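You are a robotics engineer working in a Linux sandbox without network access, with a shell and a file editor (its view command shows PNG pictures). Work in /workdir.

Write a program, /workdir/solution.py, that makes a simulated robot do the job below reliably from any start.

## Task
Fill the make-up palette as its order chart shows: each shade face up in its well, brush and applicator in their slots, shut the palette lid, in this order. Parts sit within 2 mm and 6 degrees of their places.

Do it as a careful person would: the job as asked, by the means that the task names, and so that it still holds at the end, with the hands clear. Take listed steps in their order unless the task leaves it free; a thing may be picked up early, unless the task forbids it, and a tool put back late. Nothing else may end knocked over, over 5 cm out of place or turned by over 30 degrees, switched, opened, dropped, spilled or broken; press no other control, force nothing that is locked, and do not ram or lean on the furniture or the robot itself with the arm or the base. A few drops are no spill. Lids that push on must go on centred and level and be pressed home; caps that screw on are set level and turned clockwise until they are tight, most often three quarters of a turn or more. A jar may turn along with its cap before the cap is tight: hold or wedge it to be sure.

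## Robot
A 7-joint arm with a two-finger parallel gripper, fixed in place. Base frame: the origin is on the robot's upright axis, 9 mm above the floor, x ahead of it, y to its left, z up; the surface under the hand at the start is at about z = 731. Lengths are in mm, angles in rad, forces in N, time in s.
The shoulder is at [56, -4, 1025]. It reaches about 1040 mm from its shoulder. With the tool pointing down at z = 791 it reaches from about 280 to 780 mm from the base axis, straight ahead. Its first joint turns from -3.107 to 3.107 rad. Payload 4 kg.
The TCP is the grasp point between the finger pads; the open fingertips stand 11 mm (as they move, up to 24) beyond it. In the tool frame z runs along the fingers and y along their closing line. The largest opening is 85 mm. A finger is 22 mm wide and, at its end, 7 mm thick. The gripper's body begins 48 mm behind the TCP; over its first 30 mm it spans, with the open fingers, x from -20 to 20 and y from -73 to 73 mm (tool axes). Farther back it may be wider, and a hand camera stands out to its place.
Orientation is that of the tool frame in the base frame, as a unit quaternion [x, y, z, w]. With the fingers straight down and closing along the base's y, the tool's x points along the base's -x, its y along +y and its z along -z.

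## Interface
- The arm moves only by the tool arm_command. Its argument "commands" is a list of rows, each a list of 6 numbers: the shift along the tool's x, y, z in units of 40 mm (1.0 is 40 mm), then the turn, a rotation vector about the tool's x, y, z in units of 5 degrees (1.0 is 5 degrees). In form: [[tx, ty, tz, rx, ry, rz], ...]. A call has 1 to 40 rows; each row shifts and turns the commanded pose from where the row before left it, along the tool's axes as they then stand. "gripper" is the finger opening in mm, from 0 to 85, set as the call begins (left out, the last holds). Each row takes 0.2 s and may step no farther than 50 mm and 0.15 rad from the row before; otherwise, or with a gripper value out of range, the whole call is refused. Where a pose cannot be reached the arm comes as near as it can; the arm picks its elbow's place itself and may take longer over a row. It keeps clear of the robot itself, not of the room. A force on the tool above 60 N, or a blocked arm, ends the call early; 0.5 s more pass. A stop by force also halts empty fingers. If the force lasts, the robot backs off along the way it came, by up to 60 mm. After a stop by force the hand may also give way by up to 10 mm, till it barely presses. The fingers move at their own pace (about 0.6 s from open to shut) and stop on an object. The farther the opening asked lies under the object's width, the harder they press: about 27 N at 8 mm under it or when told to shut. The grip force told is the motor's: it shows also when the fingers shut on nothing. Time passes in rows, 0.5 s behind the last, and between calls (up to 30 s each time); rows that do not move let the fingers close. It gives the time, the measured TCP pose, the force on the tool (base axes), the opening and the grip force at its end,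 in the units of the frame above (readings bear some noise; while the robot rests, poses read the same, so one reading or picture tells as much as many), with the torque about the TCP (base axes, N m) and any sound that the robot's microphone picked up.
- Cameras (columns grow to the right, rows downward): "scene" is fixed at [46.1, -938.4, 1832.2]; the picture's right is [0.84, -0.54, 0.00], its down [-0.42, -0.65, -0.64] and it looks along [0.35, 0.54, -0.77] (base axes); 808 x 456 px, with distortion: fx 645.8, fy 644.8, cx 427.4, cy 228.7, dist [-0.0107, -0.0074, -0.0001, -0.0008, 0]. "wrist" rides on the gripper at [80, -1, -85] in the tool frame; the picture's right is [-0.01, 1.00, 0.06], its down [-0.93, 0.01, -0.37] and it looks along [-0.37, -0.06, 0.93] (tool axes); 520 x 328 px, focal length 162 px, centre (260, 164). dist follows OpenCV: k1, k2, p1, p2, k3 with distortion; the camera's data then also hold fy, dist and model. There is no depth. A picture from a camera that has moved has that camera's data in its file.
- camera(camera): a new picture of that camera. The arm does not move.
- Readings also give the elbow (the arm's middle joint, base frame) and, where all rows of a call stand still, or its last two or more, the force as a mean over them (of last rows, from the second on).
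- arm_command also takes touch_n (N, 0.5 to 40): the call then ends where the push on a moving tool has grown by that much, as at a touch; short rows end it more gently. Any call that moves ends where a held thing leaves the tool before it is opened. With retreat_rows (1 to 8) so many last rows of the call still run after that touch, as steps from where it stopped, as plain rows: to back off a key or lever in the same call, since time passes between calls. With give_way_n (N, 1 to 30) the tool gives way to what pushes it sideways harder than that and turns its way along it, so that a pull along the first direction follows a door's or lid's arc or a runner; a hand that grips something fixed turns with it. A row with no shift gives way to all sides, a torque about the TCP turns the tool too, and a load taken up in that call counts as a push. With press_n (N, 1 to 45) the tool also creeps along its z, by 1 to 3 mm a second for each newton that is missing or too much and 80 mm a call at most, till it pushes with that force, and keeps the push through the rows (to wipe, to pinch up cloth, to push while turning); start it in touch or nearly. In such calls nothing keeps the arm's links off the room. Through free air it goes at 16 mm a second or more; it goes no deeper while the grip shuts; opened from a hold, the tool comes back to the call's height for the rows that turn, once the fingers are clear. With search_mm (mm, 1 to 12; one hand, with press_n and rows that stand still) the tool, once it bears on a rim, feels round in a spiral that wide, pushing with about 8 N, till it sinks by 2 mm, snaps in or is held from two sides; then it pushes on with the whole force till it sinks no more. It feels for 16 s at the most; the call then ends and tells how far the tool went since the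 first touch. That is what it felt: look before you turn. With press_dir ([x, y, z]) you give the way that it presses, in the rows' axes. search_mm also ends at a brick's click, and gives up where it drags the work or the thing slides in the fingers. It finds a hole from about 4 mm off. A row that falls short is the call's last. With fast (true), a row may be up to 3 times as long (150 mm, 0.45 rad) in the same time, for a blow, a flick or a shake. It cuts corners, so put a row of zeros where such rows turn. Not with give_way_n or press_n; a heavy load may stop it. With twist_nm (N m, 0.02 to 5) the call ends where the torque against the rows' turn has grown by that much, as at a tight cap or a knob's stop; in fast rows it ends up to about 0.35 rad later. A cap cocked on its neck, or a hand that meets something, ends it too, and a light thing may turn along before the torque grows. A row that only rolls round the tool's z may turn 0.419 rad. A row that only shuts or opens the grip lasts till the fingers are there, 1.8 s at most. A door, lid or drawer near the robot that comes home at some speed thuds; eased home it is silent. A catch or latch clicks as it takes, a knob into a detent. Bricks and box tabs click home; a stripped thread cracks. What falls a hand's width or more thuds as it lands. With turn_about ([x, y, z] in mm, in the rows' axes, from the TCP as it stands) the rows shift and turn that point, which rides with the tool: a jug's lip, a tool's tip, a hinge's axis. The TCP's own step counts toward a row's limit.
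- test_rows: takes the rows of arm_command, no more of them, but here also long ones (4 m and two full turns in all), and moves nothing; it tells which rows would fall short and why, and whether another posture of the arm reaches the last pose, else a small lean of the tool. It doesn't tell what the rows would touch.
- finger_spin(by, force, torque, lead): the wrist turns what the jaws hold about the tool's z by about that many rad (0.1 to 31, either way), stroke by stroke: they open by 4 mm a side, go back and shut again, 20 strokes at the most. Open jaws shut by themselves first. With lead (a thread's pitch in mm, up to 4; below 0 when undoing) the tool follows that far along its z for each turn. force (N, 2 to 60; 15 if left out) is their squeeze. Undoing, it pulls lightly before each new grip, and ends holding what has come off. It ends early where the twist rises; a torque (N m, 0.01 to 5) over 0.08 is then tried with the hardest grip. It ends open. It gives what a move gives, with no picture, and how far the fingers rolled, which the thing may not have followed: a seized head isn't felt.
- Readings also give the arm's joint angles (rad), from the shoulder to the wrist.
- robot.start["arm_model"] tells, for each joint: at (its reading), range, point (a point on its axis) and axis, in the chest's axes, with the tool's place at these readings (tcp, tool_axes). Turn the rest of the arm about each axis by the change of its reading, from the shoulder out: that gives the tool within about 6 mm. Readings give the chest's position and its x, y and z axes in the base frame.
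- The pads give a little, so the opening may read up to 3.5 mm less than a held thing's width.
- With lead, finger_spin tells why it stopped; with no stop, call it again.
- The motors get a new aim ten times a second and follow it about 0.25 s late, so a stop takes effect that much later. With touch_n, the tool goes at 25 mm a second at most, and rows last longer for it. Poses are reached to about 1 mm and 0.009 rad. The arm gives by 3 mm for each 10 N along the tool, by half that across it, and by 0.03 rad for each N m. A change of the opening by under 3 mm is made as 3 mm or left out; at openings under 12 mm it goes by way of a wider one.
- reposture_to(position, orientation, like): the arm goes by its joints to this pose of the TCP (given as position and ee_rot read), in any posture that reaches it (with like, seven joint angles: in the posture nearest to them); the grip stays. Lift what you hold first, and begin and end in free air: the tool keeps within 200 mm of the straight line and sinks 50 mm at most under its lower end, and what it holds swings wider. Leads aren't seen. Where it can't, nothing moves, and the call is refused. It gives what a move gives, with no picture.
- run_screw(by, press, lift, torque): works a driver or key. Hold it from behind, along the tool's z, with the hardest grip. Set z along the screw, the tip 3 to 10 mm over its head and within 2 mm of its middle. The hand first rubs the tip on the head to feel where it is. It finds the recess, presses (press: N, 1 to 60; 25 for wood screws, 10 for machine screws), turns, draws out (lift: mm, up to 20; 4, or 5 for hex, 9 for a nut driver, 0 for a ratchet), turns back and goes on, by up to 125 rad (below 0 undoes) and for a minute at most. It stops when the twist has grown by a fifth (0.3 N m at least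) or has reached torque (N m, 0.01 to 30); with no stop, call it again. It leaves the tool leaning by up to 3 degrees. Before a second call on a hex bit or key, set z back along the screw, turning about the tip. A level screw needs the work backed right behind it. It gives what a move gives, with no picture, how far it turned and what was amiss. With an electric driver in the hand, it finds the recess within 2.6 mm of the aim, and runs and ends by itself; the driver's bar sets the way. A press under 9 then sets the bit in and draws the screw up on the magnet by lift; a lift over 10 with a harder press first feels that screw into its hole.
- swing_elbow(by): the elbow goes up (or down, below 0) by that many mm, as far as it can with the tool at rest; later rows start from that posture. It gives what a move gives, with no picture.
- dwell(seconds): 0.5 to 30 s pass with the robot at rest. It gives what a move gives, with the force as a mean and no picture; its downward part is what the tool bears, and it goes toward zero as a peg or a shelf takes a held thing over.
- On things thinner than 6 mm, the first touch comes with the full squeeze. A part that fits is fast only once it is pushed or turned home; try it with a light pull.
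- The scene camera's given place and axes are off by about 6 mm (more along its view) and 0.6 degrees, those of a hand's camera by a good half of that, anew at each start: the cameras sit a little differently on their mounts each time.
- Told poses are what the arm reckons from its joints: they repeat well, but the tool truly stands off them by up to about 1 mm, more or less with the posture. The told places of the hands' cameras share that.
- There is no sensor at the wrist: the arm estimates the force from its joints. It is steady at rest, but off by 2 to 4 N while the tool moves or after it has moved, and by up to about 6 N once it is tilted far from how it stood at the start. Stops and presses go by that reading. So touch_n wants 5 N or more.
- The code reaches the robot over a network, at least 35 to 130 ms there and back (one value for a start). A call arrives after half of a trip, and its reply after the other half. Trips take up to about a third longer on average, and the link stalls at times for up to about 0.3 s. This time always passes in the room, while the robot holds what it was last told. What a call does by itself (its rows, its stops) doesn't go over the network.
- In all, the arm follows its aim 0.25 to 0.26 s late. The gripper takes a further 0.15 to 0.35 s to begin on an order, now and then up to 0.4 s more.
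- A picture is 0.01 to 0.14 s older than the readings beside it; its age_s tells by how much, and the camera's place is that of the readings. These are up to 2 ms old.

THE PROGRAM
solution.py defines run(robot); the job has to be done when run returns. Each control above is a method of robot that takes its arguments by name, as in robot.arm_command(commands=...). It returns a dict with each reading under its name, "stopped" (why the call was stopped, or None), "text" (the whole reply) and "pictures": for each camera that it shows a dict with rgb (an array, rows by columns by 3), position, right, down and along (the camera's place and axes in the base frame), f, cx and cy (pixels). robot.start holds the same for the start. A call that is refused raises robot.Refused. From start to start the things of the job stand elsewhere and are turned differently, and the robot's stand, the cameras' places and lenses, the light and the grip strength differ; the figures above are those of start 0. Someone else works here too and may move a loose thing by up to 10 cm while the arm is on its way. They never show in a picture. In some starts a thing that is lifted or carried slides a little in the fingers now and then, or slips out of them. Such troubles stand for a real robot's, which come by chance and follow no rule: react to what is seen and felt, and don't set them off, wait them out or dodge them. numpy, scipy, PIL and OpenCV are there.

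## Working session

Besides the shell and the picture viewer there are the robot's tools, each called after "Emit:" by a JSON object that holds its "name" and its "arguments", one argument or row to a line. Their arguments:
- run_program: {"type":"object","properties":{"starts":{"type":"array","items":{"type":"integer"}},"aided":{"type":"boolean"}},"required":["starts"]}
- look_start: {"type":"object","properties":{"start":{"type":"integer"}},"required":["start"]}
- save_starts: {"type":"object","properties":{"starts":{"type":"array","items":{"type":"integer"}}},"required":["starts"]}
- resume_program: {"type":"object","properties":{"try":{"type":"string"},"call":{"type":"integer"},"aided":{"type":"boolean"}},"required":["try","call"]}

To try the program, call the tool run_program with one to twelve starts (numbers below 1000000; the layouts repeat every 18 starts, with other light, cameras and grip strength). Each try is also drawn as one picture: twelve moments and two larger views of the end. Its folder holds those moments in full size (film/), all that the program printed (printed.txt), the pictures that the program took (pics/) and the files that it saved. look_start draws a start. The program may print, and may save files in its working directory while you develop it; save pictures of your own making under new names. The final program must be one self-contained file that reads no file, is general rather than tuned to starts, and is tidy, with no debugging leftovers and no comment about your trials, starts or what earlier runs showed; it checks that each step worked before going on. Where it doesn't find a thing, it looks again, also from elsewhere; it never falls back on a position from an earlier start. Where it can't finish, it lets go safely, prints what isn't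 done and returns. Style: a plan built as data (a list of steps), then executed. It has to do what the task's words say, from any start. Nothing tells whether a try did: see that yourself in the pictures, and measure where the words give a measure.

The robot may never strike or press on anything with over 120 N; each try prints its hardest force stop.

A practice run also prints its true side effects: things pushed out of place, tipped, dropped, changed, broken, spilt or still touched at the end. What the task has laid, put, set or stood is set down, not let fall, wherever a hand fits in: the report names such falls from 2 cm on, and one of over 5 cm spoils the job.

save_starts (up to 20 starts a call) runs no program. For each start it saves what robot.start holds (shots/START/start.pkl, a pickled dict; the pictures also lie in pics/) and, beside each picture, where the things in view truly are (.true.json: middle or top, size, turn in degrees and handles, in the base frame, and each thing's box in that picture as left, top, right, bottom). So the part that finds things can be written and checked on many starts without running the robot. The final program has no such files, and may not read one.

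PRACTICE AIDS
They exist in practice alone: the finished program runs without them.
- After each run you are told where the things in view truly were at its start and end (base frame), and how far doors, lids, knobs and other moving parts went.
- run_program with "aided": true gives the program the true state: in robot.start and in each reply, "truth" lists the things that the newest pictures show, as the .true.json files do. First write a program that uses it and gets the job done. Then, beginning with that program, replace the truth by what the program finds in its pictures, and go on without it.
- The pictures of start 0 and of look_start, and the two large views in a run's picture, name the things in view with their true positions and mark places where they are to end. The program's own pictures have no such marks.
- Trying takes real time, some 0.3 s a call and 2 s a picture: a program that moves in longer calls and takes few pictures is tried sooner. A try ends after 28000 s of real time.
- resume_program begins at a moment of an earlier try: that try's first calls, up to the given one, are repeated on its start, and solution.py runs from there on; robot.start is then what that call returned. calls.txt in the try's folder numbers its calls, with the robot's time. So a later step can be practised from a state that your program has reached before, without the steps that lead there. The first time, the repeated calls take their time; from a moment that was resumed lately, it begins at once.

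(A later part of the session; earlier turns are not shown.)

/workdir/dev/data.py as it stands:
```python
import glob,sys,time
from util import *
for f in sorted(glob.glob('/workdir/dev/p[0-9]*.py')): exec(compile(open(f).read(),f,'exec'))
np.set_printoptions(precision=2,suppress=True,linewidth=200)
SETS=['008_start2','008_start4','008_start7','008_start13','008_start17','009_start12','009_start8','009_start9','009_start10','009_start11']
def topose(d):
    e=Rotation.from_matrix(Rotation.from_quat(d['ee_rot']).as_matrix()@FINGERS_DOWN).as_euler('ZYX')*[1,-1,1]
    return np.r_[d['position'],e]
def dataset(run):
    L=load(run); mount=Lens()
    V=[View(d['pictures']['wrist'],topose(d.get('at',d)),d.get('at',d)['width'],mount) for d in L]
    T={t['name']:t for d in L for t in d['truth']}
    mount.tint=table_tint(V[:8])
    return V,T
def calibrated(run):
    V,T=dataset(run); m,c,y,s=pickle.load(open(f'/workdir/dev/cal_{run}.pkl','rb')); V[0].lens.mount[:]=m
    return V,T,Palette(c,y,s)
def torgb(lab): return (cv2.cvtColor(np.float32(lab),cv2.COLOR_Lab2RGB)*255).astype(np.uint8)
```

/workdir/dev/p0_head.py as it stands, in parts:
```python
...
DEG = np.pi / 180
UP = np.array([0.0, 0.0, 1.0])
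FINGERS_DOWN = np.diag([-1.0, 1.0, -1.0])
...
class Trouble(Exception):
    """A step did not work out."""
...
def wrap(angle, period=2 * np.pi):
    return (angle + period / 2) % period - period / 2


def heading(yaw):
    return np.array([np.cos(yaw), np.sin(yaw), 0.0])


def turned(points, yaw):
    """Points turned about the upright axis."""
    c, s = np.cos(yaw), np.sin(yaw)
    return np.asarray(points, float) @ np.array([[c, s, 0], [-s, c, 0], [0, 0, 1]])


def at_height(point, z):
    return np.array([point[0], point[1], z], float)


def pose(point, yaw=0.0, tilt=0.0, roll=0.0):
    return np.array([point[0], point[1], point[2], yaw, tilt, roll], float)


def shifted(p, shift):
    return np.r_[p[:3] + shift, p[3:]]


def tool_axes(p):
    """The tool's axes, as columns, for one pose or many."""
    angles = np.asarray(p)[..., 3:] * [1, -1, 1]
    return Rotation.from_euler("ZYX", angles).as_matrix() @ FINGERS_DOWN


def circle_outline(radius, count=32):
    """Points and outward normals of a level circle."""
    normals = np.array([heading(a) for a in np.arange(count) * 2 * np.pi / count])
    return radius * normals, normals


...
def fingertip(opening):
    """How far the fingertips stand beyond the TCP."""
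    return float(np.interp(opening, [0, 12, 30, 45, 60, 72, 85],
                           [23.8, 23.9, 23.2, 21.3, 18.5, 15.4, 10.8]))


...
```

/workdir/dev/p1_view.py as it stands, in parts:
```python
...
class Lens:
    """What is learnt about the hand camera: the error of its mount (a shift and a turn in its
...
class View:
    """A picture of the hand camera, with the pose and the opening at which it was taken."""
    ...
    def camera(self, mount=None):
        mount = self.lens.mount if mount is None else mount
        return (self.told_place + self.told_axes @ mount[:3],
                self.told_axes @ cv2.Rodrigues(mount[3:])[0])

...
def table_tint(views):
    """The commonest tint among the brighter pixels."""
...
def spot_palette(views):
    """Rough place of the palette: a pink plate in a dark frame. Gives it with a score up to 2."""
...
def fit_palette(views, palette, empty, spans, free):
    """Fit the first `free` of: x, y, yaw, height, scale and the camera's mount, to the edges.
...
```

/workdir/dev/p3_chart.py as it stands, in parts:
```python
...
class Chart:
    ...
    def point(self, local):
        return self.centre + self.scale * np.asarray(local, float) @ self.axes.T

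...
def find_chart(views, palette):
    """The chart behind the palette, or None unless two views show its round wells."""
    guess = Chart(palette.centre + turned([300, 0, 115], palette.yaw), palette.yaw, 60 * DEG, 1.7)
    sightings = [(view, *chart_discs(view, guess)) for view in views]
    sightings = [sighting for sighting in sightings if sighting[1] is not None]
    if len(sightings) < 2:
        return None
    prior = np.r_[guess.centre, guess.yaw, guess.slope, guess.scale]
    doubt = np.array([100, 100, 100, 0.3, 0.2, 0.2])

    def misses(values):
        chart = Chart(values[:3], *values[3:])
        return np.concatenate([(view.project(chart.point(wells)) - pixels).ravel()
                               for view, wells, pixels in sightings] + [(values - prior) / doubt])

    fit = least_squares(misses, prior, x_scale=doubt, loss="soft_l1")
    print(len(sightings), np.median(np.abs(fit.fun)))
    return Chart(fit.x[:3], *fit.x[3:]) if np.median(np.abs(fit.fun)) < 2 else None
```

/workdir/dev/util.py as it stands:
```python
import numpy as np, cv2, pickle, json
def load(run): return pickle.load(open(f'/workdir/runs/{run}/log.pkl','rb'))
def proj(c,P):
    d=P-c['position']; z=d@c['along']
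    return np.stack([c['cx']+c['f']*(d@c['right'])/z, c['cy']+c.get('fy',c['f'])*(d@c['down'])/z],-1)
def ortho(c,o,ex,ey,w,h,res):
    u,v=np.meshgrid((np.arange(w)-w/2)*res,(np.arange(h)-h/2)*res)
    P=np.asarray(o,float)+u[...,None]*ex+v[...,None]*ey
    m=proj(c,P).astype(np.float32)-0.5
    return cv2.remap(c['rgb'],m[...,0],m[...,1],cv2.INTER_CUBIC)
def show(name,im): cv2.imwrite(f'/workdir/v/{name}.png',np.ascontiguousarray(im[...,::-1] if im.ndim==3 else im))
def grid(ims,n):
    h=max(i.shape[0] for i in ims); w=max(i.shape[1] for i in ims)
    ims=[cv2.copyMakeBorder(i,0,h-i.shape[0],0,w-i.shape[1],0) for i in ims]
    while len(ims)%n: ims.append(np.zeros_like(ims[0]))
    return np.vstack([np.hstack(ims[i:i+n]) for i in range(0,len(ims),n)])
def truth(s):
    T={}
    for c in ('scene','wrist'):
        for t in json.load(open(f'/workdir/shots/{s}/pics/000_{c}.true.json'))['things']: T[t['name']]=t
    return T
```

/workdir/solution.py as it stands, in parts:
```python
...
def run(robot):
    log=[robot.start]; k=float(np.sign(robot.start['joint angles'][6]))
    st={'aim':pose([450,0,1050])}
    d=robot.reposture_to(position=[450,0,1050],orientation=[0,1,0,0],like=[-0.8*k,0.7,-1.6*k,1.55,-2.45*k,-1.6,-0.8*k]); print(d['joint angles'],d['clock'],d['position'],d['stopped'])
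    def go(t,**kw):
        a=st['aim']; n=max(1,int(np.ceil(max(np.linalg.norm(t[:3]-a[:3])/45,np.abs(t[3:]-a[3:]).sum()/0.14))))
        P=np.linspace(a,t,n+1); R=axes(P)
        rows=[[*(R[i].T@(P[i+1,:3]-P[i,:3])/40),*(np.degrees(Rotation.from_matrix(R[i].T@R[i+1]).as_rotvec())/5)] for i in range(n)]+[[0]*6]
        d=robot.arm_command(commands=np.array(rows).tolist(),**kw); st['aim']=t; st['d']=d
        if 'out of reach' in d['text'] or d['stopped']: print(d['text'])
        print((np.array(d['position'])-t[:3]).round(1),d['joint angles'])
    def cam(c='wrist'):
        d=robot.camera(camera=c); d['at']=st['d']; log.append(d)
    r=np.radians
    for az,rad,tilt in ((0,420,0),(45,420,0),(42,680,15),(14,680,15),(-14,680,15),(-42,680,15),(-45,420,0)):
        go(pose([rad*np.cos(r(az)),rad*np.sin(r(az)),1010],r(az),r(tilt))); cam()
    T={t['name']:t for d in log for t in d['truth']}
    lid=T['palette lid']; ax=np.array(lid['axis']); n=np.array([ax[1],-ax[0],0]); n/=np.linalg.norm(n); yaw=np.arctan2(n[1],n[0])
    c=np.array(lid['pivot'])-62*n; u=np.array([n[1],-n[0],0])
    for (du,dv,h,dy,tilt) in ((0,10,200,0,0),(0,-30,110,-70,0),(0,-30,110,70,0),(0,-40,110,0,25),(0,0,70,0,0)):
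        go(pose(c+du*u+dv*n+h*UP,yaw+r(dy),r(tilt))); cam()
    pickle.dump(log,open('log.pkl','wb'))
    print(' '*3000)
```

View /workdir/v/a.png

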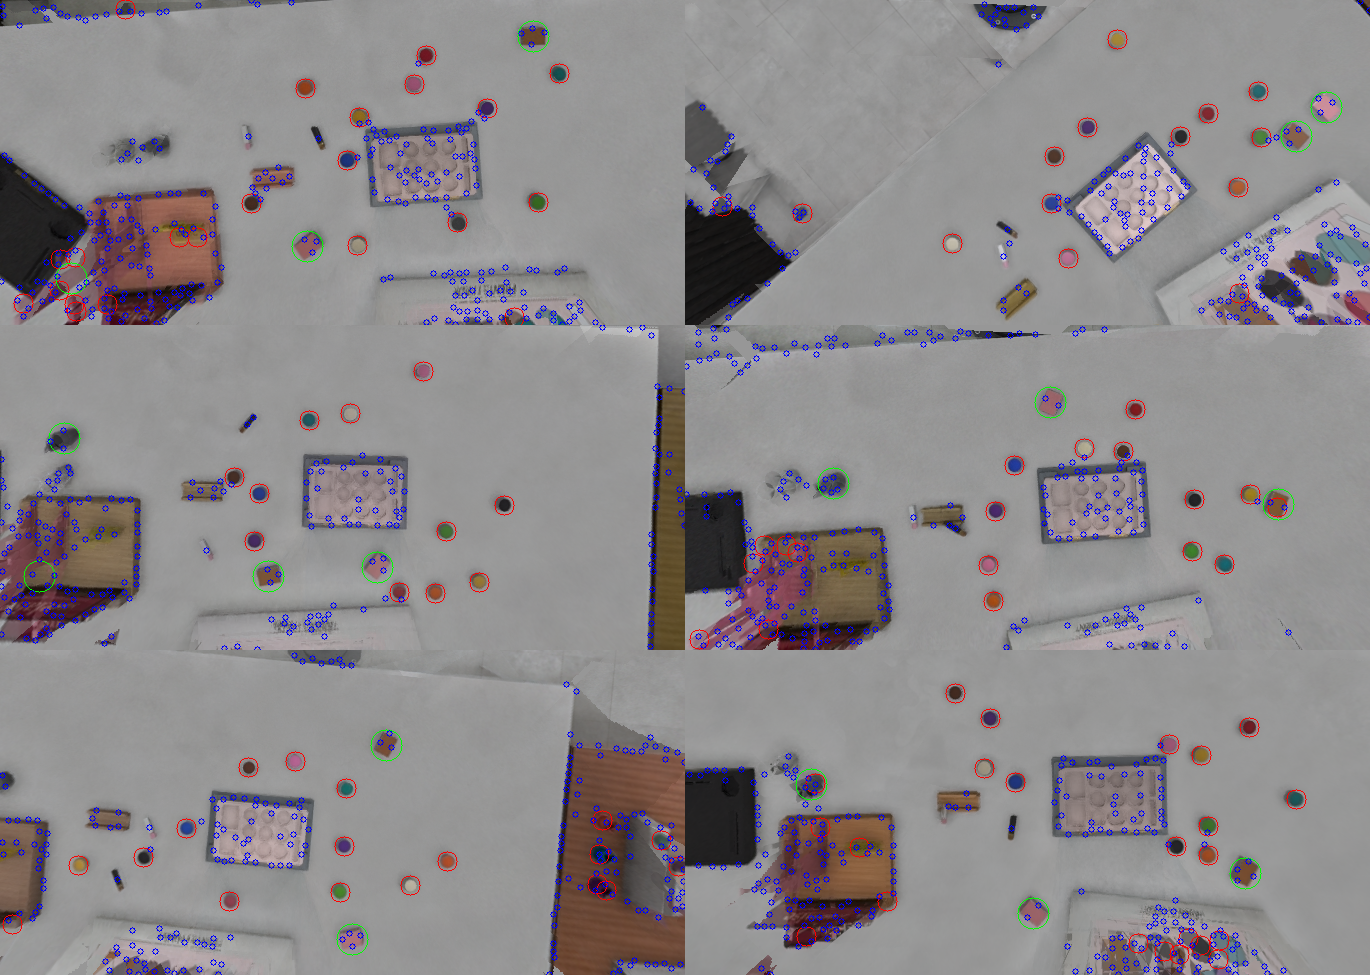

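```bash
cd /workdir/dev; sed -i '/print(len(sightings)/d' p3_chart.py; sed -i 's/turned(\[300, 0, 115\], palette.yaw), palette.yaw, 60 \* DEG, 1.7)/turned([300, 0, 105], palette.yaw), palette.yaw, 60 * DEG, 1.65)/' p3_chart.py
cat > p5_arm.py <<'E'


# ----------------------------------------------------------------------------------------- arm

class Arm:
    """Moves the tool between poses. `aim` is the commanded pose, `at` the measured one."""

    def __init__(self, robot):
        self.robot, self.lens = robot, Lens()
        self.aim = np.zeros(6)
        self.read(robot.start)
        self.aim = self.at.copy()
        model = robot.start["arm_model"]
        joints = np.array(model["point"], float)
        self.shoulder = robot.start["chest position"] + at_height(joints[0], joints[1, 2])
        self.span = np.linalg.norm(joints[[3, 5]] - joints[[1, 3]], axis=1).sum()
        self.wrist = np.linalg.norm(model["tcp"] - joints[5])

    def read(self, reply):
        axes = Rotation.from_quat(reply["ee_rot"]).as_matrix() @ FINGERS_DOWN
        yaw, tilt, roll = Rotation.from_matrix(axes).as_euler("ZYX")
        self.at = pose(reply["position"], self.aim[3] + wrap(yaw - self.aim[3]), -tilt, roll)
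        self.width, self.joints = reply["width"], np.array(reply["joint angles"], float)
        self.reply = reply

    def bearing(self, point):
        return np.arctan2(point[..., 1] - self.shoulder[1], point[..., 0] - self.shoulder[0])

    def reaches(self, poses):
        offset = poses[..., :3] - self.wrist * tool_axes(poses)[..., 2] - self.shoulder
        return bool(np.all((np.linalg.norm(offset, axis=-1) < self.span - 12)
                           & (np.linalg.norm(offset[..., :2], axis=-1) > 150)
                           & (np.linalg.norm(offset, axis=-1) > 248)))

    def move(self, *targets, step=45.0, turn=0.14, **options):
        """Go through the poses in straight lines. False if something ended the move early."""
        path = line_through([self.aim, *targets], step, turn)
        path = np.vstack([path, path[-1:]])
        axes = tool_axes(path)
        shifts = np.einsum("nji,nj->ni", axes[:-1], np.diff(path[:, :3], axis=0))
        turns = Rotation.from_matrix(axes[:-1].transpose(0, 2, 1) @ axes[1:]).as_rotvec()
        rows = np.hstack([shifts / 40, turns / (5 * DEG)]).tolist()
        for first in range(0, len(rows), 40):
            stretch = path[first:first + 41]
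            reply = self.robot.arm_command(commands=rows[first:first + 40], **options)
            self.aim = stretch[len(stretch) // 2]
            self.read(reply)
            self.aim = stretch[-1]
            if reply["stopped"] or "out of reach" in reply["text"]:
                line = line_through(stretch, 0.1, 0.002)
                gaps = np.linalg.norm((line - self.at) * [1, 1, 1, 50, 50, 50], axis=1)
                self.aim = line[gaps.argmin()] if gaps.min() < 3 else self.at.copy()
                return False
        return True

    def go(self, *targets, **options):
        if not self.move(*targets, **options):
            raise Trouble(self.reply["stopped"] or "a pose is out of reach")

    def feel_down(self, depth, step=2.0):
        """Sink by up to `depth`. True if the tool touched something."""
        arrived = self.move(shifted(self.aim, -depth * UP), step=step, touch_n=6)
        if not arrived and not self.reply["stopped"]:
            raise Trouble("a pose is out of reach")
        return not arrived

    def grip(self, opening):
        """Set the opening and wait until the fingers are there or held up."""
        for _ in range(4):
            before = self.width
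            self.read(self.robot.arm_command(commands=[[0.0] * 6], gripper=float(opening)))
            if min(abs(self.width - opening), abs(self.width - before)) < 0.5:
                break

    def reposture(self, target, like):
        try:
            reply = self.robot.reposture_to(
                position=target[:3].tolist(), like=[float(angle) for angle in like],
                orientation=Rotation.from_matrix(tool_axes(target)).as_quat().tolist())
        except self.robot.Refused:
            return False
        self.aim = target
        self.read(reply)
        if reply["stopped"]:
            self.aim = self.at.copy()
        return not reply["stopped"]

    def renew_aim(self):
        """Rows are relative, so stops blur the commanded pose; this sets it exactly again."""
        self.reposture(self.aim, self.joints)

    def free_wrist(self):
        """Take a posture in which the last joint can turn far both ways."""
        side = np.sign(self.joints[6])
        for place in ([450, 0, 1050], [520, 0, 1080], [430, 130, 1050], [430, -130, 1050]):
            for k in (side, -side):
                like = [-0.8 * k, 0.7, -1.6 * k, 1.55, -2.45 * k, -1.6, -0.8 * k]
                if self.reposture(pose(place), like) and abs(self.joints[6]) < 1.4:
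                    return
            self.move(pose(place))
        raise Trouble("the arm finds no posture that frees its wrist")

    def look(self):
        picture = self.robot.camera(camera="wrist")["pictures"]["wrist"]
        return View(picture, self.at, self.width, self.lens)
E
python - <<'E'
s=open('p0_head.py').read()
s=s.replace('''def circle_outline(''','''def line_through(poses, step, turn):
    """Poses on the straight lines through the given ones, at most `step` and `turn` apart."""
    path = [np.array(poses[:1])]
    for a, b in zip(poses[:-1], poses[1:]):
        count = max(np.linalg.norm(b[:3] - a[:3]) / step, np.abs(b[3:] - a[3:]).sum() / turn)
        path.append(np.linspace(a, b, int(np.ceil(count)) + 1)[1:])
    return np.vstack(path)


def circle_outline(''',1)
open('p0_head.py','w').write(s)
E
cat > devlog.py <<'E'


import pickle as _pickle, traceback as _tb
np.set_printoptions(precision=2, suppress=True, linewidth=200)
_run = run
class _Robot:
    def __init__(s, r):
        s.r = r; s.start = r.start; s.Refused = r.Refused; s.log = [r.start]; s.last = r.start; s.n = 0; s.f = open('dev.txt', 'w')
        s.truth = {t['name']: t for t in r.start.get('truth', [])}
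    def __getattr__(s, name):
        def call(**kw):
            try:
                d = getattr(s.r, name)(**kw)
            except s.r.Refused as e:
                note('REFUSED', name, str(e)[:200]); raise
            s.n += 1
            s.truth.update({t['name']: t for t in d.get('truth', [])})
            if name == 'camera':
                d['at'] = s.last; s.log.append(d); note('   #%d picture %d' % (s.n, len(s.log) - 1))
            elif 'position' in d:
                s.last = d
                extra = {k: v for k, v in d.items() if k not in s.start}
                note('   #%d' % s.n, name[:4], len(kw.get('commands', [])), {k: round(v, 1) for k, v in kw.items() if np.isscalar(v)}, 't', d['clock'], d['position'], 'w', d['width'], 'F', d['ft_force'], 'q', np.round(d['joint angles'], 1).tolist(), (d['stopped'] or '')[:70], 'SHORT' if 'out of reach' in d['text'] else '', extra or '')
            return d
        return call
def note(*a):
    print(*a, file=_R.f, flush=True)
def true(name):
    return _R.truth.get(name)
def run(robot):
    global _R
    _R = _Robot(robot)
    try:
        _run(_R)
    except Exception:
        print(_tb.format_exc()); note(_tb.format_exc())
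    finally:
        _pickle.dump(_R.log, open('log.pkl', 'wb'))
E
cat > x_collect.py <<'E'


def run(robot):
    arm = Arm(robot)
    arm.free_wrist()
    views = []
    for bearing, span, tilt in ((0,420,0),(45,420,0),(42,680,15),(14,680,15),(-14,680,15),(-42,680,15),(-45,420,0)):
        arm.go(pose(span*heading(bearing*DEG)+1010*UP, bearing*DEG, tilt*DEG)); views.append(arm.look())
    arm.lens.tint = table_tint(views)
    P, sc = spot_palette(views)
    close = []
    for ahead, height, yaw, tilt in ((10,200,0,0),(-30,120,-70,0),(-30,120,70,0),(-40,120,0,25),(0,70,0,0)):
        arm.go(pose(P.centre+turned([ahead,0,height],P.yaw), P.yaw+yaw*DEG, tilt*DEG)); close.append(arm.look())
        if len(close)==1: P,_,_=fit_palette(close,P,range(13),(6,4,2),3)
    P,sh,n=fit_palette(close,P,range(13),(8,6,4,2.5,1.5,1.5),11)
    arm.go(pose(P.point([-20,-87.5,0])+60*UP,P.yaw),gripper=0)
    arm.go(shifted(arm.aim,-28*UP))
    arm.feel_down(16)
    z=arm.at[2]-fingertip(0)
    arm.go(shifted(arm.aim,100*UP)); e=arm.at-arm.aim
    arm.renew_aim(); e2=arm.at-arm.aim
    for side in (-90,90):
        arm.go(pose(P.centre+turned([40,side,240],P.yaw), P.yaw, 30*DEG),gripper=85); views.append(arm.look())
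    C=find_chart(views+close,P)
    print('z cal',P.centre[2].round(1),'touch',round(z,1),'true',true('palette case')['foot_top_z'][1],round(sh,2),e[:3],e2[:3],C is not None)
E
cat p[0-9]*.py x_collect.py devlog.py > ../solution.py
```

```text
(no output)
```

Emit:
{"name": "run_program", "arguments": {
  "starts": [0,1,14],
  "aided": true
}}

```text
start 0: the program ran to its end; ended at 58 s after 34 calls; force stops 0; side effects: none; picture: runs/010_start0/film.png
truly, at the start (base frame, mm): cream eyeshadow middle [379.0, -517.0, 736.0], turned 161.0 degrees; gold eyeshadow middle [348.0, 133.0, 736.0], turned -135.0 degrees; orange eyeshadow middle [582.0, 133.0, 736.0], turned -139.0 degrees; pink eyeshadow middle [730.0, -10.0, 736.0], turned 176.0 degrees; red eyeshadow middle [377.0, -113.0, 736.0], turned 16.0 degrees; purple eyeshadow middle [404.0, -225.0, 736.0], turned -78.0 degrees; teal eyeshadow middle [740.0, -310.0, 736.0], turned -3.0 degrees; brown eyeshadow middle [387.0, -18.0, 736.0], turned 45.0 degrees; black eyeshadow middle [323.0, -249.0, 736.0], turned -61.0 degrees; pink blusher middle [762.0, 161.0, 736.0], turned 119.0 degrees; brown bronzer middle [722.0, 99.0, 736.0], turned 39.0 degrees; eye brush middle [604.0, -434.0, 734.0], turned -75.0 degrees; sponge applicator middle [505.0, -521.0, 734.0], turned 87.0 degrees; palette lid middle [637.0, -169.0, 807.0], turned to 111.2 degrees (shut 0.0, open 125.0); green eyeshadow middle [631.0, 8.0, 736.0], turned -74.0 degrees; palette case middle [541.0, -163.0, 741.0], turned -94.0 degrees
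truly, at the end (base frame, mm): cream eyeshadow middle [379.0, -517.0, 736.0], turned 161.0 degrees; gold eyeshadow middle [348.0, 133.0, 736.0], turned -135.0 degrees; orange eyeshadow middle [582.0, 133.0, 736.0], turned -139.0 degrees; pink eyeshadow middle [730.0, -10.0, 736.0], turned 176.0 degrees; red eyeshadow middle [377.0, -113.0, 736.0], turned 16.0 degrees; purple eyeshadow middle [404.0, -225.0, 736.0], turned -78.0 degrees; teal eyeshadow middle [740.0, -310.0, 736.0], turned -3.0 degrees; brown eyeshadow middle [387.0, -18.0, 736.0], turned 45.0 degrees; black eyeshadow middle [323.0, -249.0, 736.0], turned -61.0 degrees; pink blusher middle [762.0, 161.0, 736.0], turned 119.0 degrees; brown bronzer middle [722.0, 99.0, 736.0], turned 39.0 degrees; eye brush middle [604.0, -434.0, 734.0], turned -75.0 degrees; sponge applicator middle [505.0, -521.0, 734.0], turned 87.0 degrees; palette lid middle [638.0, -169.0, 806.0], turned to 112.4 degrees (shut 0.0, open 125.0); palette case middle [541.0, -163.0, 741.0], turned -94.0 degrees; green eyeshadow middle [631.0, 8.0, 736.0], turned -74.0 degrees
truly, parts that move: palette lid turns from 0 (shut) to 125 (open) degrees: 111.2 at the start, 111.2 to 112.4 on the way, 112.4 at the end
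z cal 745.6 touch 746.9 true 747.0 0.94 [-0.22  0.31  0.35] [-0.22  0.31 -0.35] True

start 1: the program ran to its end; ended at 60 s after 34 calls; force stops 0; side effects: none; picture: runs/010_start1/film.png
truly, at the start (base frame, mm): cream eyeshadow middle [435.0, 209.0, 748.0], turned 53.0 degrees; gold eyeshadow middle [447.0, 43.0, 748.0], turned -162.0 degrees; orange eyeshadow middle [684.0, 382.0, 748.0], turned 87.0 degrees; pink eyeshadow middle [669.0, 108.0, 748.0], turned -42.0 degrees; red eyeshadow middle [474.0, 478.0, 748.0], turned -130.0 degrees; purple eyeshadow middle [633.0, 571.0, 748.0], turned -144.0 degrees; teal eyeshadow middle [763.0, -20.0, 748.0], turned -98.0 degrees; brown eyeshadow middle [540.0, 492.0, 748.0], turned 123.0 degrees; black eyeshadow middle [355.0, 581.0, 748.0], turned 64.0 degrees; pink blusher middle [476.0, 555.0, 748.0], turned -46.0 degrees; brown bronzer middle [338.0, 221.0, 748.0], turned 102.0 degrees; eye brush middle [483.0, -3.0, 747.0], turned -118.0 degrees; sponge applicator middle [673.0, -29.0, 747.0], turned -103.0 degrees; palette lid middle [644.0, 266.0, 818.0], turned to 112.3 degrees (shut 0.0, open 125.0); grey swab cup middle [489.0, -236.0, 766.0], turned -75.0 degrees; price ticket middle [630.0, -220.0, 771.0], turned -89.0 degrees
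truly, at the end (base frame, mm): cream eyeshadow middle [435.0, 209.0, 748.0], turned 53.0 degrees; gold eyeshadow middle [447.0, 43.0, 748.0], turned -162.0 degrees; orange eyeshadow middle [684.0, 382.0, 748.0], turned 87.0 degrees; pink eyeshadow middle [669.0, 108.0, 748.0], turned -42.0 degrees; red eyeshadow middle [474.0, 478.0, 748.0], turned -130.0 degrees; purple eyeshadow middle [633.0, 571.0, 748.0], turned -144.0 degrees; teal eyeshadow middle [763.0, -20.0, 748.0], turned -98.0 degrees; brown eyeshadow middle [540.0, 492.0, 748.0], turned 123.0 degrees; black eyeshadow middle [355.0, 581.0, 748.0], turned 64.0 degrees; pink blusher middle [476.0, 555.0, 748.0], turned -46.0 degrees; brown bronzer middle [338.0, 221.0, 748.0], turned 102.0 degrees; eye brush middle [483.0, -3.0, 747.0], turned -118.0 degrees; sponge applicator middle [673.0, -29.0, 747.0], turned -103.0 degrees; palette lid middle [645.0, 266.0, 818.0], turned to 112.5 degrees (shut 0.0, open 125.0); palette case middle [549.0, 265.0, 754.0], turned -89.0 degrees; green eyeshadow middle [655.0, 446.0, 748.0], turned -52.0 degrees
truly, parts that move: palette lid turns from 0 (shut) to 125 (open) degrees: 112.3 at the start, 112.3 to 112.5 on the way, 112.5 at the end
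z cal 758.0 touch 759.6 true 760.0 0.94 [-0.24 -0.05  0.17] [-0.04 -0.25 -0.33] True

start 14: the program ran to its end; ended at 62 s after 37 calls; force stops 0; side effects: none; picture: runs/010_start14/film.png
truly, at the start (base frame, mm): cream eyeshadow middle [838.0, -215.0, 749.0], turned -26.0 degrees; gold eyeshadow middle [722.0, -110.0, 749.0], turned -167.0 degrees; orange eyeshadow middle [721.0, 121.0, 749.0], turned -115.0 degrees; pink eyeshadow middle [686.0, 292.0, 749.0], turned 35.0 degrees; red eyeshadow middle [506.0, 240.0, 749.0], turned 67.0 degrees; purple eyeshadow middle [562.0, -166.0, 749.0], turned 113.0 degrees; teal eyeshadow middle [456.0, -60.0, 749.0], turned 3.0 degrees; brown eyeshadow middle [489.0, 319.0, 749.0], turned -111.0 degrees; black eyeshadow middle [655.0, -141.0, 749.0], turned -53.0 degrees; pink blusher middle [684.0, 395.0, 749.0], turned -173.0 degrees; brown bronzer middle [578.0, 378.0, 749.0], turned 117.0 degrees; eye brush middle [647.0, -182.0, 748.0], turned -87.0 degrees; sponge applicator middle [735.0, -214.0, 748.0], turned -101.0 degrees; palette lid middle [685.0, 57.0, 813.0], turned to 119.6 degrees (shut 0.0, open 125.0); blue eyeshadow middle [510.0, -90.0, 749.0], turned -69.0 degrees; palette case middle [585.0, 48.0, 755.0], turned -85.0 degrees
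truly, at the end (base frame, mm): cream eyeshadow middle [838.0, -215.0, 749.0], turned -26.0 degrees; gold eyeshadow middle [722.0, -110.0, 749.0], turned -167.0 degrees; orange eyeshadow middle [721.0, 121.0, 749.0], turned -115.0 degrees; pink eyeshadow middle [686.0, 292.0, 749.0], turned 35.0 degrees; red eyeshadow middle [506.0, 240.0, 749.0], turned 67.0 degrees; purple eyeshadow middle [562.0, -166.0, 749.0], turned 113.0 degrees; teal eyeshadow middle [456.0, -60.0, 749.0], turned 3.0 degrees; brown eyeshadow middle [489.0, 319.0, 749.0], turned -111.0 degrees; black eyeshadow middle [655.0, -141.0, 749.0], turned -53.0 degrees; pink blusher middle [684.0, 395.0, 749.0], turned -173.0 degrees; brown bronzer middle [578.0, 378.0, 749.0], turned 117.0 degrees; eye brush middle [647.0, -182.0, 748.0], turned -87.0 degrees; sponge applicator middle [735.0, -214.0, 748.0], turned -101.0 degrees; palette lid middle [688.0, 58.0, 810.0], turned to 123.2 degrees (shut 0.0, open 125.0); palette case middle [585.0, 48.0, 755.0], turned -85.0 degrees; green eyeshadow middle [634.0, 252.0, 749.0], turned -118.0 degrees
truly, parts that move: palette lid turns from 0 (shut) to 125 (open) degrees: 119.6 at the start, 119.6 to 123.2 on the way, 123.2 at the end
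z cal 758.7 touch 760.1 true 760.0 0.94 [ 0.06  0.48 -0.11] [-0.04 -0.22  0.19] True
```

```bash
cd /workdir/dev; cut -c1-220 ../runs/010_start14/dev.txt | grep -v picture; cat > t2.py <<'E'
from data import *
for run in ('010_start0','010_start1','010_start14'):
    print([(d.get('at',d)['clock'],t['now']) for d in load(run) for t in d['truth'] if t['name']=='palette lid'])
E
python t2.py
```

```text
REFUSED reposture_to it found no way there; nothing moved
REFUSED reposture_to it found no way there; nothing moved
   #1 arm_ 4 {} t 1.6 [450.2, 0.2, 1050.0] w 85.1 F [-2.4, -1.3, 0.0] q [0.3, 0.2, 0.4, 1.6, -0.1, 1.3, -3.0]   {"joints allow a turn about the tool's z of": [0.0, -6.283]}
   #2 repo 0 {} t 17.4 [520.2, 0.1, 1079.7] w 85.1 F [-0.2, -0.8, -0.4] q [0.7, 0.6, 1.4, 1.3, 2.5, -1.7, 0.6]   
   #3 arm_ 4 {} t 18.8 [419.6, -0.4, 1010.3] w 85.1 F [-0.9, 0.4, 0.9] q [1.1, 0.5, 1.6, 1.8, 2.6, -1.4, 0.7]   {"joints allow a turn about the tool's z of": [4.363, -2.793]}
   #5 arm_ 9 {} t 21.4 [296.6, 297.0, 1009.7] w 85.1 F [-0.3, -1.0, 0.2] q [1.9, 0.6, 1.6, 1.8, 2.5, -1.4, 0.6]   {"joints allow a turn about the tool's z of": [0.524, -0.175]}
   #7 arm_ 7 {} t 23.6 [505.2, 455.3, 1009.5] w 85.1 F [0.1, -2.4, -0.2] q [1.3, 0.9, 1.3, 1.1, 2.2, -1.4, 0.5]   {"joints allow a turn about the tool's z of": [3.665, -2.967]}
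   #9 arm_ 9 {} t 26.3 [659.5, 164.4, 1009.9] w 85.1 F [-0.6, -0.7, 0.4] q [0.8, 0.9, 1.4, 1.2, 2.2, -1.4, 0.6]   {"joints allow a turn about the tool's z of": [3.665, -2.967]}
   #11 arm_ 9 {} t 28.9 [659.9, -164.9, 1010.3] w 85.1 F [-0.2, -0.8, 0.7] q [0.3, 0.9, 1.4, 1.2, 2.1, -1.4, 0.6]   {"joints allow a turn about the tool's z of": [3.665, -2.967]}
   #13 arm_ 9 {} t 31.7 [504.9, -455.2, 1010.1] w 85.1 F [-1.4, 0.3, 0.6] q [-0.3, 0.9, 1.4, 1.1, 2.1, -1.5, 0.6]   {"joints allow a turn about the tool's z of": [3.665, -2.618]}
   #15 arm_ 7 {} t 33.9 [297.2, -296.7, 1010.8] w 85.1 F [-0.3, -0.7, 1.1] q [0.1, 0.7, 1.7, 1.8, 2.5, -1.5, 0.9]   {"joints allow a turn about the tool's z of": [4.363, -2.793]}
   #17 arm_ 12 {} t 38.4 [596.4, 51.7, 954.6] w 85.1 F [-1.7, -2.0, 1.0] q [0.7, 0.9, 1.4, 1.3, 2.2, -1.6, 0.7]   {"joints allow a turn about the tool's z of": [3.84, -2.967]}
   #19 arm_ 10 {} t 41.2 [558.7, 45.8, 874.7] w 85.1 F [-1.6, -1.3, 0.1] q [0.8, 1.1, 1.6, 1.6, 2.0, -1.6, -0.3]   {"joints allow a turn about the tool's z of": [2.793, -4.189]}
   #21 arm_ 19 {} t 45.8 [558.6, 46.1, 875.1] w 85.1 F [-1.2, 0.4, 3.2] q [0.7, 0.9, 1.2, 1.6, 2.3, -1.3, 1.9]   {"joints allow a turn about the tool's z of": [5.236, -1.745]}
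   #23 arm_ 13 {} t 49.1 [548.2, 44.5, 874.7] w 85.1 F [-1.5, -0.3, -0.2] q [1.0, 0.8, 1.4, 2.1, 1.7, -0.9, 1.3]   {"joints allow a turn about the tool's z of": [4.363, -2.967]}
   #25 arm_ 5 {} t 50.9 [588.7, 48.5, 824.0] w 85.1 F [-0.1, 0.2, 2.0] q [0.7, 1.1, 1.3, 1.5, 2.1, -1.3, 0.8]   {"joints allow a turn about the tool's z of": [3.84, -2.967]}
   #27 arm_ 4 {'gripper': 0} t 52.8 [572.9, -43.5, 818.9] w 0.0 F [-0.4, 1.5, 0.6] q [0.6, 1.1, 1.2, 1.6, 2.1, -1.3, 1.0]   {"joints allow a turn about the tool's z of": [4.189, -2.793]}
   #28 arm_ 2 {} t 53.9 [572.4, -43.6, 790.4] w 0.0 F [-0.3, 0.8, 1.1] q [0.5, 1.1, 1.2, 1.6, 2.1, -1.2, 1.0]   {"joints allow a turn about the tool's z of": [4.189, -2.793]}
   #29 arm_ 9 {'touch_n': 6} t 55.7 [573.3, -43.8, 783.9] w 0.0 F [-1.6, -0.1, 0.4] q [0.5, 1.1, 1.2, 1.6, 2.1, -1.2, 1.0] stopped in row 6: the force on the tool changed by as much as was aske  {"joints allow a turn abo
   #30 arm_ 4 {} t 57.2 [572.5, -42.7, 883.8] w 0.0 F [-0.8, -1.2, 0.8] q [0.6, 1.0, 1.3, 1.5, 2.2, -1.4, 0.9]   {"joints allow a turn about the tool's z of": [4.189, -2.793]}
   #31 repo 0 {} t 58.1 [572.4, -43.4, 884.1] w 0.0 F [-1.1, -1.0, -0.5] q [0.6, 0.9, 1.3, 1.5, 2.2, -1.3, 0.9]   
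   #32 arm_ 5 {'gripper': 85} t 59.8 [632.2, -38.6, 999.5] w 85.1 F [-2.1, -2.3, -0.2] q [0.7, 0.7, 1.4, 1.7, 2.0, -1.0, 1.1]   {"joints allow a turn about the tool's z of": [4.189, -2.793]}
   #34 arm_ 5 {'gripper': 85} t 61.5 [615.7, 141.2, 998.2] w 85.1 F [-1.2, -2.1, 0.4] q [1.2, 0.7, 1.5, 1.7, 2.1, -1.0, 0.7]   {"joints allow a turn about the tool's z of": [3.84, -3.142]}
[(0.0, 111.2), (17.2, 111.2), (19.7, 111.2), (21.7, 111.2), (24.6, 111.2), (27.1, 111.2), (29.7, 111.2), (31.7, 111.2), (35.3, 111.2), (38.0, 111.2), (42.4, 111.2), (45.8, 111.2), (47.4, 111.2), (56.6, 112.4), (58.3, 112.4)]
[(0.0, 112.3), (15.8, 112.3), (18.5, 112.3), (20.6, 112.3), (23.3, 112.3), (25.9, 112.3), (28.6, 112.3), (30.7, 112.3), (35.8, 112.3), (38.5, 112.3), (43.0, 112.3), (46.4, 112.3), (48.1, 112.3), (57.3, 112.5), (59.8, 112.5)]
[(0.0, 119.6), (18.8, 119.6), (21.4, 119.6), (23.6, 119.6), (26.3, 119.6), (28.9, 119.6), (31.7, 119.6), (33.9, 119.6), (38.4, 119.6), (41.2, 119.6), (45.8, 119.6), (49.1, 119.6), (50.9, 119.6), (59.8, 123.2), (61.5, 123.2)]
```

Emit:
{"name": "run_program", "arguments": {
  "starts": [3,5,6,15,16],
  "aided": true
}}

```text
start 3: the program ran to its end; ended at 56 s after 34 calls; force stops 0; side effects: none; picture: runs/011_start3/film.png
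truly, at the start (base frame, mm): cream eyeshadow middle [537.0, 320.0, 753.0], turned -175.0 degrees; gold eyeshadow middle [477.0, 154.0, 753.0], turned 31.0 degrees; orange eyeshadow middle [713.0, -146.0, 753.0], turned -3.0 degrees; pink eyeshadow middle [730.0, 145.0, 753.0], turned -83.0 degrees; red eyeshadow middle [604.0, 339.0, 753.0], turned 172.0 degrees; purple eyeshadow middle [648.0, 203.0, 753.0], turned 149.0 degrees; teal eyeshadow middle [423.0, 248.0, 753.0], turned -170.0 degrees; brown eyeshadow middle [407.0, -70.0, 753.0], turned 162.0 degrees; black eyeshadow middle [674.0, -38.0, 753.0], turned -109.0 degrees; pink blusher middle [771.0, 386.0, 753.0], turned 22.0 degrees; brown bronzer middle [527.0, -182.0, 753.0], turned 134.0 degrees; eye brush middle [434.0, -180.0, 752.0], turned -84.0 degrees; sponge applicator middle [664.0, -309.0, 752.0], turned -126.0 degrees; palette lid middle [661.0, 26.0, 813.0], turned to 117.9 degrees (shut 0.0, open 125.0); blue eyeshadow middle [471.0, -107.0, 753.0], turned -63.0 degrees; palette case middle [570.0, 34.0, 758.0], turned -95.0 degrees
truly, at the end (base frame, mm): cream eyeshadow middle [537.0, 320.0, 753.0], turned -175.0 degrees; gold eyeshadow middle [477.0, 154.0, 753.0], turned 31.0 degrees; orange eyeshadow middle [713.0, -146.0, 753.0], turned -3.0 degrees; pink eyeshadow middle [730.0, 145.0, 753.0], turned -83.0 degrees; red eyeshadow middle [604.0, 339.0, 753.0], turned 172.0 degrees; purple eyeshadow middle [648.0, 203.0, 753.0], turned 149.0 degrees; teal eyeshadow middle [423.0, 248.0, 753.0], turned -170.0 degrees; brown eyeshadow middle [407.0, -70.0, 753.0], turned 162.0 degrees; black eyeshadow middle [674.0, -38.0, 753.0], turned -109.0 degrees; pink blusher middle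 [771.0, 386.0, 753.0], turned 22.0 degrees; brown bronzer middle [527.0, -182.0, 753.0], turned 134.0 degrees; eye brush middle [434.0, -180.0, 752.0], turned -84.0 degrees; sponge applicator middle [664.0, -309.0, 752.0], turned -126.0 degrees; palette lid middle [661.0, 26.0, 812.0], turned to 118.5 degrees (shut 0.0, open 125.0); palette case middle [570.0, 34.0, 758.0], turned -95.0 degrees; green eyeshadow middle [642.0, 292.0, 753.0], turned -49.0 degrees
truly, parts that move: palette lid turns from 0 (shut) to 125 (open) degrees: 117.9 at the start, 117.9 to 118.5 on the way, 118.5 at the end
z cal 761.9 touch 763.4 true 763.0 0.94 [ 0.37 -0.3   0.05] [ 0.17 -0.3  -0.45] True

start 5: the program ran to its end; ended at 60 s after 35 calls; force stops 0; side effects: none; picture: runs/011_start5/film.png
truly, at the start (base frame, mm): cream eyeshadow middle [749.0, 31.0, 744.0], turned -87.0 degrees; gold eyeshadow middle [367.0, 1.0, 744.0], turned 166.0 degrees; orange eyeshadow middle [581.0, -242.0, 744.0], turned 0.0 degrees; pink eyeshadow middle [602.0, 308.0, 744.0], turned 112.0 degrees; red eyeshadow middle [449.0, 416.0, 744.0], turned -130.0 degrees; purple eyeshadow middle [549.0, 373.0, 744.0], turned 3.0 degrees; teal eyeshadow middle [688.0, -41.0, 744.0], turned 25.0 degrees; brown eyeshadow middle [677.0, 429.0, 744.0], turned 87.0 degrees; black eyeshadow middle [757.0, 172.0, 744.0], turned -38.0 degrees; pink blusher middle [471.0, 153.0, 744.0], turned 19.0 degrees; brown bronzer middle [513.0, 303.0, 744.0], turned 34.0 degrees; eye brush middle [487.0, -88.0, 743.0], turned -69.0 degrees; sponge applicator middle [702.0, -172.0, 743.0], turned -83.0 degrees; palette lid middle [685.0, 132.0, 810.0], turned to 113.5 degrees (shut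 0.0, open 125.0); blue eyeshadow middle [519.0, -32.0, 744.0], turned -81.0 degrees; palette case middle [593.0, 128.0, 749.0], turned -87.0 degrees
truly, at the end (base frame, mm): cream eyeshadow middle [749.0, 31.0, 744.0], turned -87.0 degrees; gold eyeshadow middle [367.0, 1.0, 744.0], turned 166.0 degrees; orange eyeshadow middle [581.0, -242.0, 744.0], turned 0.0 degrees; pink eyeshadow middle [602.0, 308.0, 744.0], turned 112.0 degrees; red eyeshadow middle [449.0, 416.0, 744.0], turned -130.0 degrees; purple eyeshadow middle [549.0, 373.0, 744.0], turned 3.0 degrees; teal eyeshadow middle [688.0, -41.0, 744.0], turned 25.0 degrees; brown eyeshadow middle [677.0, 429.0, 744.0], turned 87.0 degrees; black eyeshadow middle [757.0, 172.0, 744.0], turned -38.0 degrees; pink blusher middle [471.0, 153.0, 744.0], turned 19.0 degrees; brown bronzer middle [513.0, 303.0, 744.0], turned 34.0 degrees; eye brush middle [487.0, -88.0, 743.0], turned -69.0 degrees; sponge applicator middle [702.0, -172.0, 743.0], turned -83.0 degrees; palette lid middle [686.0, 133.0, 809.0], turned to 114.2 degrees (shut 0.0, open 125.0); palette case middle [593.0, 128.0, 749.0], turned -87.0 degrees; green eyeshadow middle [618.0, 373.0, 744.0], turned -125.0 degrees
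truly, parts that move: palette lid turns from 0 (shut) to 125 (open) degrees: 113.5 at the start, 113.5 to 114.2 on the way, 114.2 at the end
z cal 753.8 touch 753.8 true 755.0 0.92 [-0.37  0.77  0.7 ] [-0.07  0.57  0.2 ] True

start 6: the program ran to its end; ended at 54 s after 34 calls; force stops 0; side effects: none; picture: runs/011_start6/film.png
truly, at the start (base frame, mm): cream eyeshadow middle [529.0, -96.0, 751.0], turned 165.0 degrees; gold eyeshadow middle [634.0, 462.0, 751.0], turned -128.0 degrees; orange eyeshadow middle [750.0, 463.0, 751.0], turned 2.0 degrees; pink eyeshadow middle [634.0, 245.0, 751.0], turned -3.0 degrees; red eyeshadow middle [553.0, 326.0, 751.0], turned 170.0 degrees; purple eyeshadow middle [535.0, 274.0, 751.0], turned 105.0 degrees; teal eyeshadow middle [425.0, -261.0, 751.0], turned -31.0 degrees; brown eyeshadow middle [471.0, 365.0, 751.0], turned -160.0 degrees; black eyeshadow middle [479.0, 281.0, 751.0], turned 101.0 degrees; pink blusher middle [750.0, -83.0, 751.0], turned 161.0 degrees; brown bronzer middle [440.0, -85.0, 751.0], turned -55.0 degrees; eye brush middle [686.0, -78.0, 750.0], turned -78.0 degrees; sponge applicator middle [476.0, -129.0, 750.0], turned -94.0 degrees; palette lid middle [661.0, 101.0, 813.0], turned to 114.1 degrees (shut 0.0, open 125.0); blue eyeshadow middle [474.0, -28.0, 751.0], turned -84.0 degrees; palette case middle [574.0, 105.0, 756.0], turned -92.0 degrees
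truly, at the end (base frame, mm): cream eyeshadow middle [529.0, -96.0, 751.0], turned 165.0 degrees; gold eyeshadow middle [634.0, 462.0, 751.0], turned -128.0 degrees; orange eyeshadow middle [750.0, 463.0, 751.0], turned 2.0 degrees; pink eyeshadow middle [634.0, 245.0, 751.0], turned -3.0 degrees; red eyeshadow middle [553.0, 326.0, 751.0], turned 170.0 degrees; purple eyeshadow middle [535.0, 274.0, 751.0], turned 105.0 degrees; teal eyeshadow middle [425.0, -261.0, 751.0], turned -31.0 degrees; brown eyeshadow middle [471.0, 365.0, 751.0], turned -160.0 degrees; black eyeshadow middle [479.0, 281.0, 751.0], turned 101.0 degrees; pink blusher middle [750.0, -83.0, 751.0], turned 161.0 degrees; brown bronzer middle [440.0, -85.0, 751.0], turned -55.0 degrees; eye brush middle [686.0, -78.0, 750.0], turned -78.0 degrees; sponge applicator middle [476.0, -129.0, 750.0], turned -94.0 degrees; palette lid middle [662.0, 101.0, 813.0], turned to 114.6 degrees (shut 0.0, open 125.0); palette order chart middle [797.0, 158.0, 871.0], turned -94.0 degrees; palette case middle [574.0, 105.0, 756.0], turned -92.0 degrees
truly, parts that move: palette lid turns from 0 (shut) to 125 (open) degrees: 114.1 at the start, 114.1 to 114.6 on the way, 114.6 at the end
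z cal 760.5 touch 761.4 true 761.0 0.95 [-0.41  0.04 -0.15] [-0.51  0.14 -0.35] True

start 15: the program ran to its end; ended at 61 s after 34 calls; force stops 0; side effects: none; picture: runs/011_start15/film.png
truly, at the start (base frame, mm): cream eyeshadow middle [601.0, 479.0, 737.0], turned -9.0 degrees; gold eyeshadow middle [635.0, 4.0, 737.0], turned 142.0 degrees; orange eyeshadow middle [615.0, 360.0, 737.0], turned 25.0 degrees; pink eyeshadow middle [553.0, -116.0, 737.0], turned -160.0 degrees; red eyeshadow middle [456.0, 183.0, 737.0], turned -15.0 degrees; purple eyeshadow middle [469.0, 332.0, 737.0], turned -65.0 degrees; teal eyeshadow middle [491.0, 485.0, 737.0], turned -134.0 degrees; brown eyeshadow middle [480.0, 94.0, 737.0], turned 86.0 degrees; black eyeshadow middle [563.0, 401.0, 737.0], turned 106.0 degrees; pink blusher middle [516.0, 587.0, 737.0], turned -23.0 degrees; brown bronzer middle [736.0, -91.0, 737.0], turned -101.0 degrees; eye brush middle [605.0, -91.0, 736.0], turned -87.0 degrees; sponge applicator middle [747.0, -208.0, 736.0], turned -86.0 degrees; palette lid middle [711.0, 164.0, 801.0], turned to 118.4 degrees (shut 0.0, open 125.0); blue eyeshadow middle [517.0, 11.0, 737.0], turned -71.0 degrees; grey swab cup middle [539.0, -352.0, 756.0], turned -34.0 degrees
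truly, at the end (base frame, mm): cream eyeshadow middle [601.0, 479.0, 737.0], turned -9.0 degrees; gold eyeshadow middle [635.0, 4.0, 737.0], turned 142.0 degrees; orange eyeshadow middle [615.0, 360.0, 737.0], turned 25.0 degrees; pink eyeshadow middle [553.0, -116.0, 737.0], turned -160.0 degrees; red eyeshadow middle [456.0, 183.0, 737.0], turned -15.0 degrees; purple eyeshadow middle [469.0, 332.0, 737.0], turned -65.0 degrees; teal eyeshadow middle [491.0, 485.0, 737.0], turned -134.0 degrees; brown eyeshadow middle [480.0, 94.0, 737.0], turned 86.0 degrees; black eyeshadow middle [563.0, 401.0, 737.0], turned 106.0 degrees; pink blusher middle [516.0, 587.0, 737.0], turned -23.0 degrees; brown bronzer middle [736.0, -91.0, 737.0], turned -101.0 degrees; eye brush middle [605.0, -91.0, 736.0], turned -87.0 degrees; sponge applicator middle [747.0, -208.0, 736.0], turned -86.0 degrees; palette lid middle [712.0, 164.0, 800.0], turned to 119.8 degrees (shut 0.0, open 125.0); palette case middle [613.0, 161.0, 743.0], turned -88.0 degrees; green eyeshadow middle [634.0, 424.0, 737.0], turned -107.0 degrees
truly, parts that move: palette lid turns from 0 (shut) to 125 (open) degrees: 118.4 at the start, 118.4 to 119.8 on the way, 119.8 at the end
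z cal 747.4 touch 748.1 true 748.0 0.95 [0.3  0.01 0.38] [ 0.2   0.21 -0.12] True

start 16: the program ran to its end; ended at 62 s after 34 calls; force stops 0; side effects: none; picture: runs/011_start16/film.png
truly, at the start (base frame, mm): cream eyeshadow middle [532.0, -228.0, 751.0], turned 127.0 degrees; gold eyeshadow middle [524.0, 364.0, 751.0], turned -122.0 degrees; orange eyeshadow middle [420.0, 207.0, 751.0], turned 36.0 degrees; pink eyeshadow middle [717.0, 9.0, 751.0], turned -70.0 degrees; red eyeshadow middle [394.0, -262.0, 751.0], turned -149.0 degrees; purple eyeshadow middle [346.0, 213.0, 751.0], turned -24.0 degrees; teal eyeshadow middle [406.0, 119.0, 751.0], turned 5.0 degrees; brown eyeshadow middle [659.0, 288.0, 751.0], turned -42.0 degrees; black eyeshadow middle [453.0, -87.0, 751.0], turned -157.0 degrees; pink blusher middle [423.0, 7.0, 751.0], turned -156.0 degrees; brown bronzer middle [672.0, -135.0, 751.0], turned 26.0 degrees; eye brush middle [697.0, -216.0, 750.0], turned -125.0 degrees; sponge applicator middle [650.0, -266.0, 750.0], turned -74.0 degrees; palette lid middle [676.0, 99.0, 816.0], turned to 120.2 degrees (shut 0.0, open 125.0); palette case middle [573.0, 91.0, 757.0], turned -86.0 degrees; blue eyeshadow middle [589.0, -75.0, 751.0], turned -30.0 degrees
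truly, at the end (base frame, mm): cream eyeshadow middle [532.0, -228.0, 751.0], turned 127.0 degrees; gold eyeshadow middle [524.0, 364.0, 751.0], turned -122.0 degrees; orange eyeshadow middle [420.0, 207.0, 751.0], turned 36.0 degrees; pink eyeshadow middle [717.0, 9.0, 751.0], turned -70.0 degrees; red eyeshadow middle [394.0, -262.0, 751.0], turned -149.0 degrees; purple eyeshadow middle [346.0, 213.0, 751.0], turned -24.0 degrees; teal eyeshadow middle [406.0, 119.0, 751.0], turned 5.0 degrees; brown eyeshadow middle [659.0, 288.0, 751.0], turned -42.0 degrees; black eyeshadow middle [453.0, -87.0, 751.0], turned -157.0 degrees; pink blusher middle [423.0, 7.0, 751.0], turned -156.0 degrees; brown bronzer middle [672.0, -135.0, 751.0], turned 26.0 degrees; eye brush middle [697.0, -216.0, 750.0], turned -125.0 degrees; sponge applicator middle [650.0, -266.0, 750.0], turned -74.0 degrees; palette lid middle [677.0, 99.0, 815.0], turned to 121.5 degrees (shut 0.0, open 125.0); palette case middle [573.0, 92.0, 757.0], turned -86.0 degrees; green eyeshadow middle [677.0, 336.0, 751.0], turned -41.0 degrees
truly, parts that move: palette lid turns from 0 (shut) to 125 (open) degrees: 120.2 at the start, 120.2 to 121.5 on the way, 121.5 at the end
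z cal 760.8 touch 762.2 true 762.0 0.94 [ 0.09  0.31 -0.07] [ 0.09  0.21 -0.17] True
```

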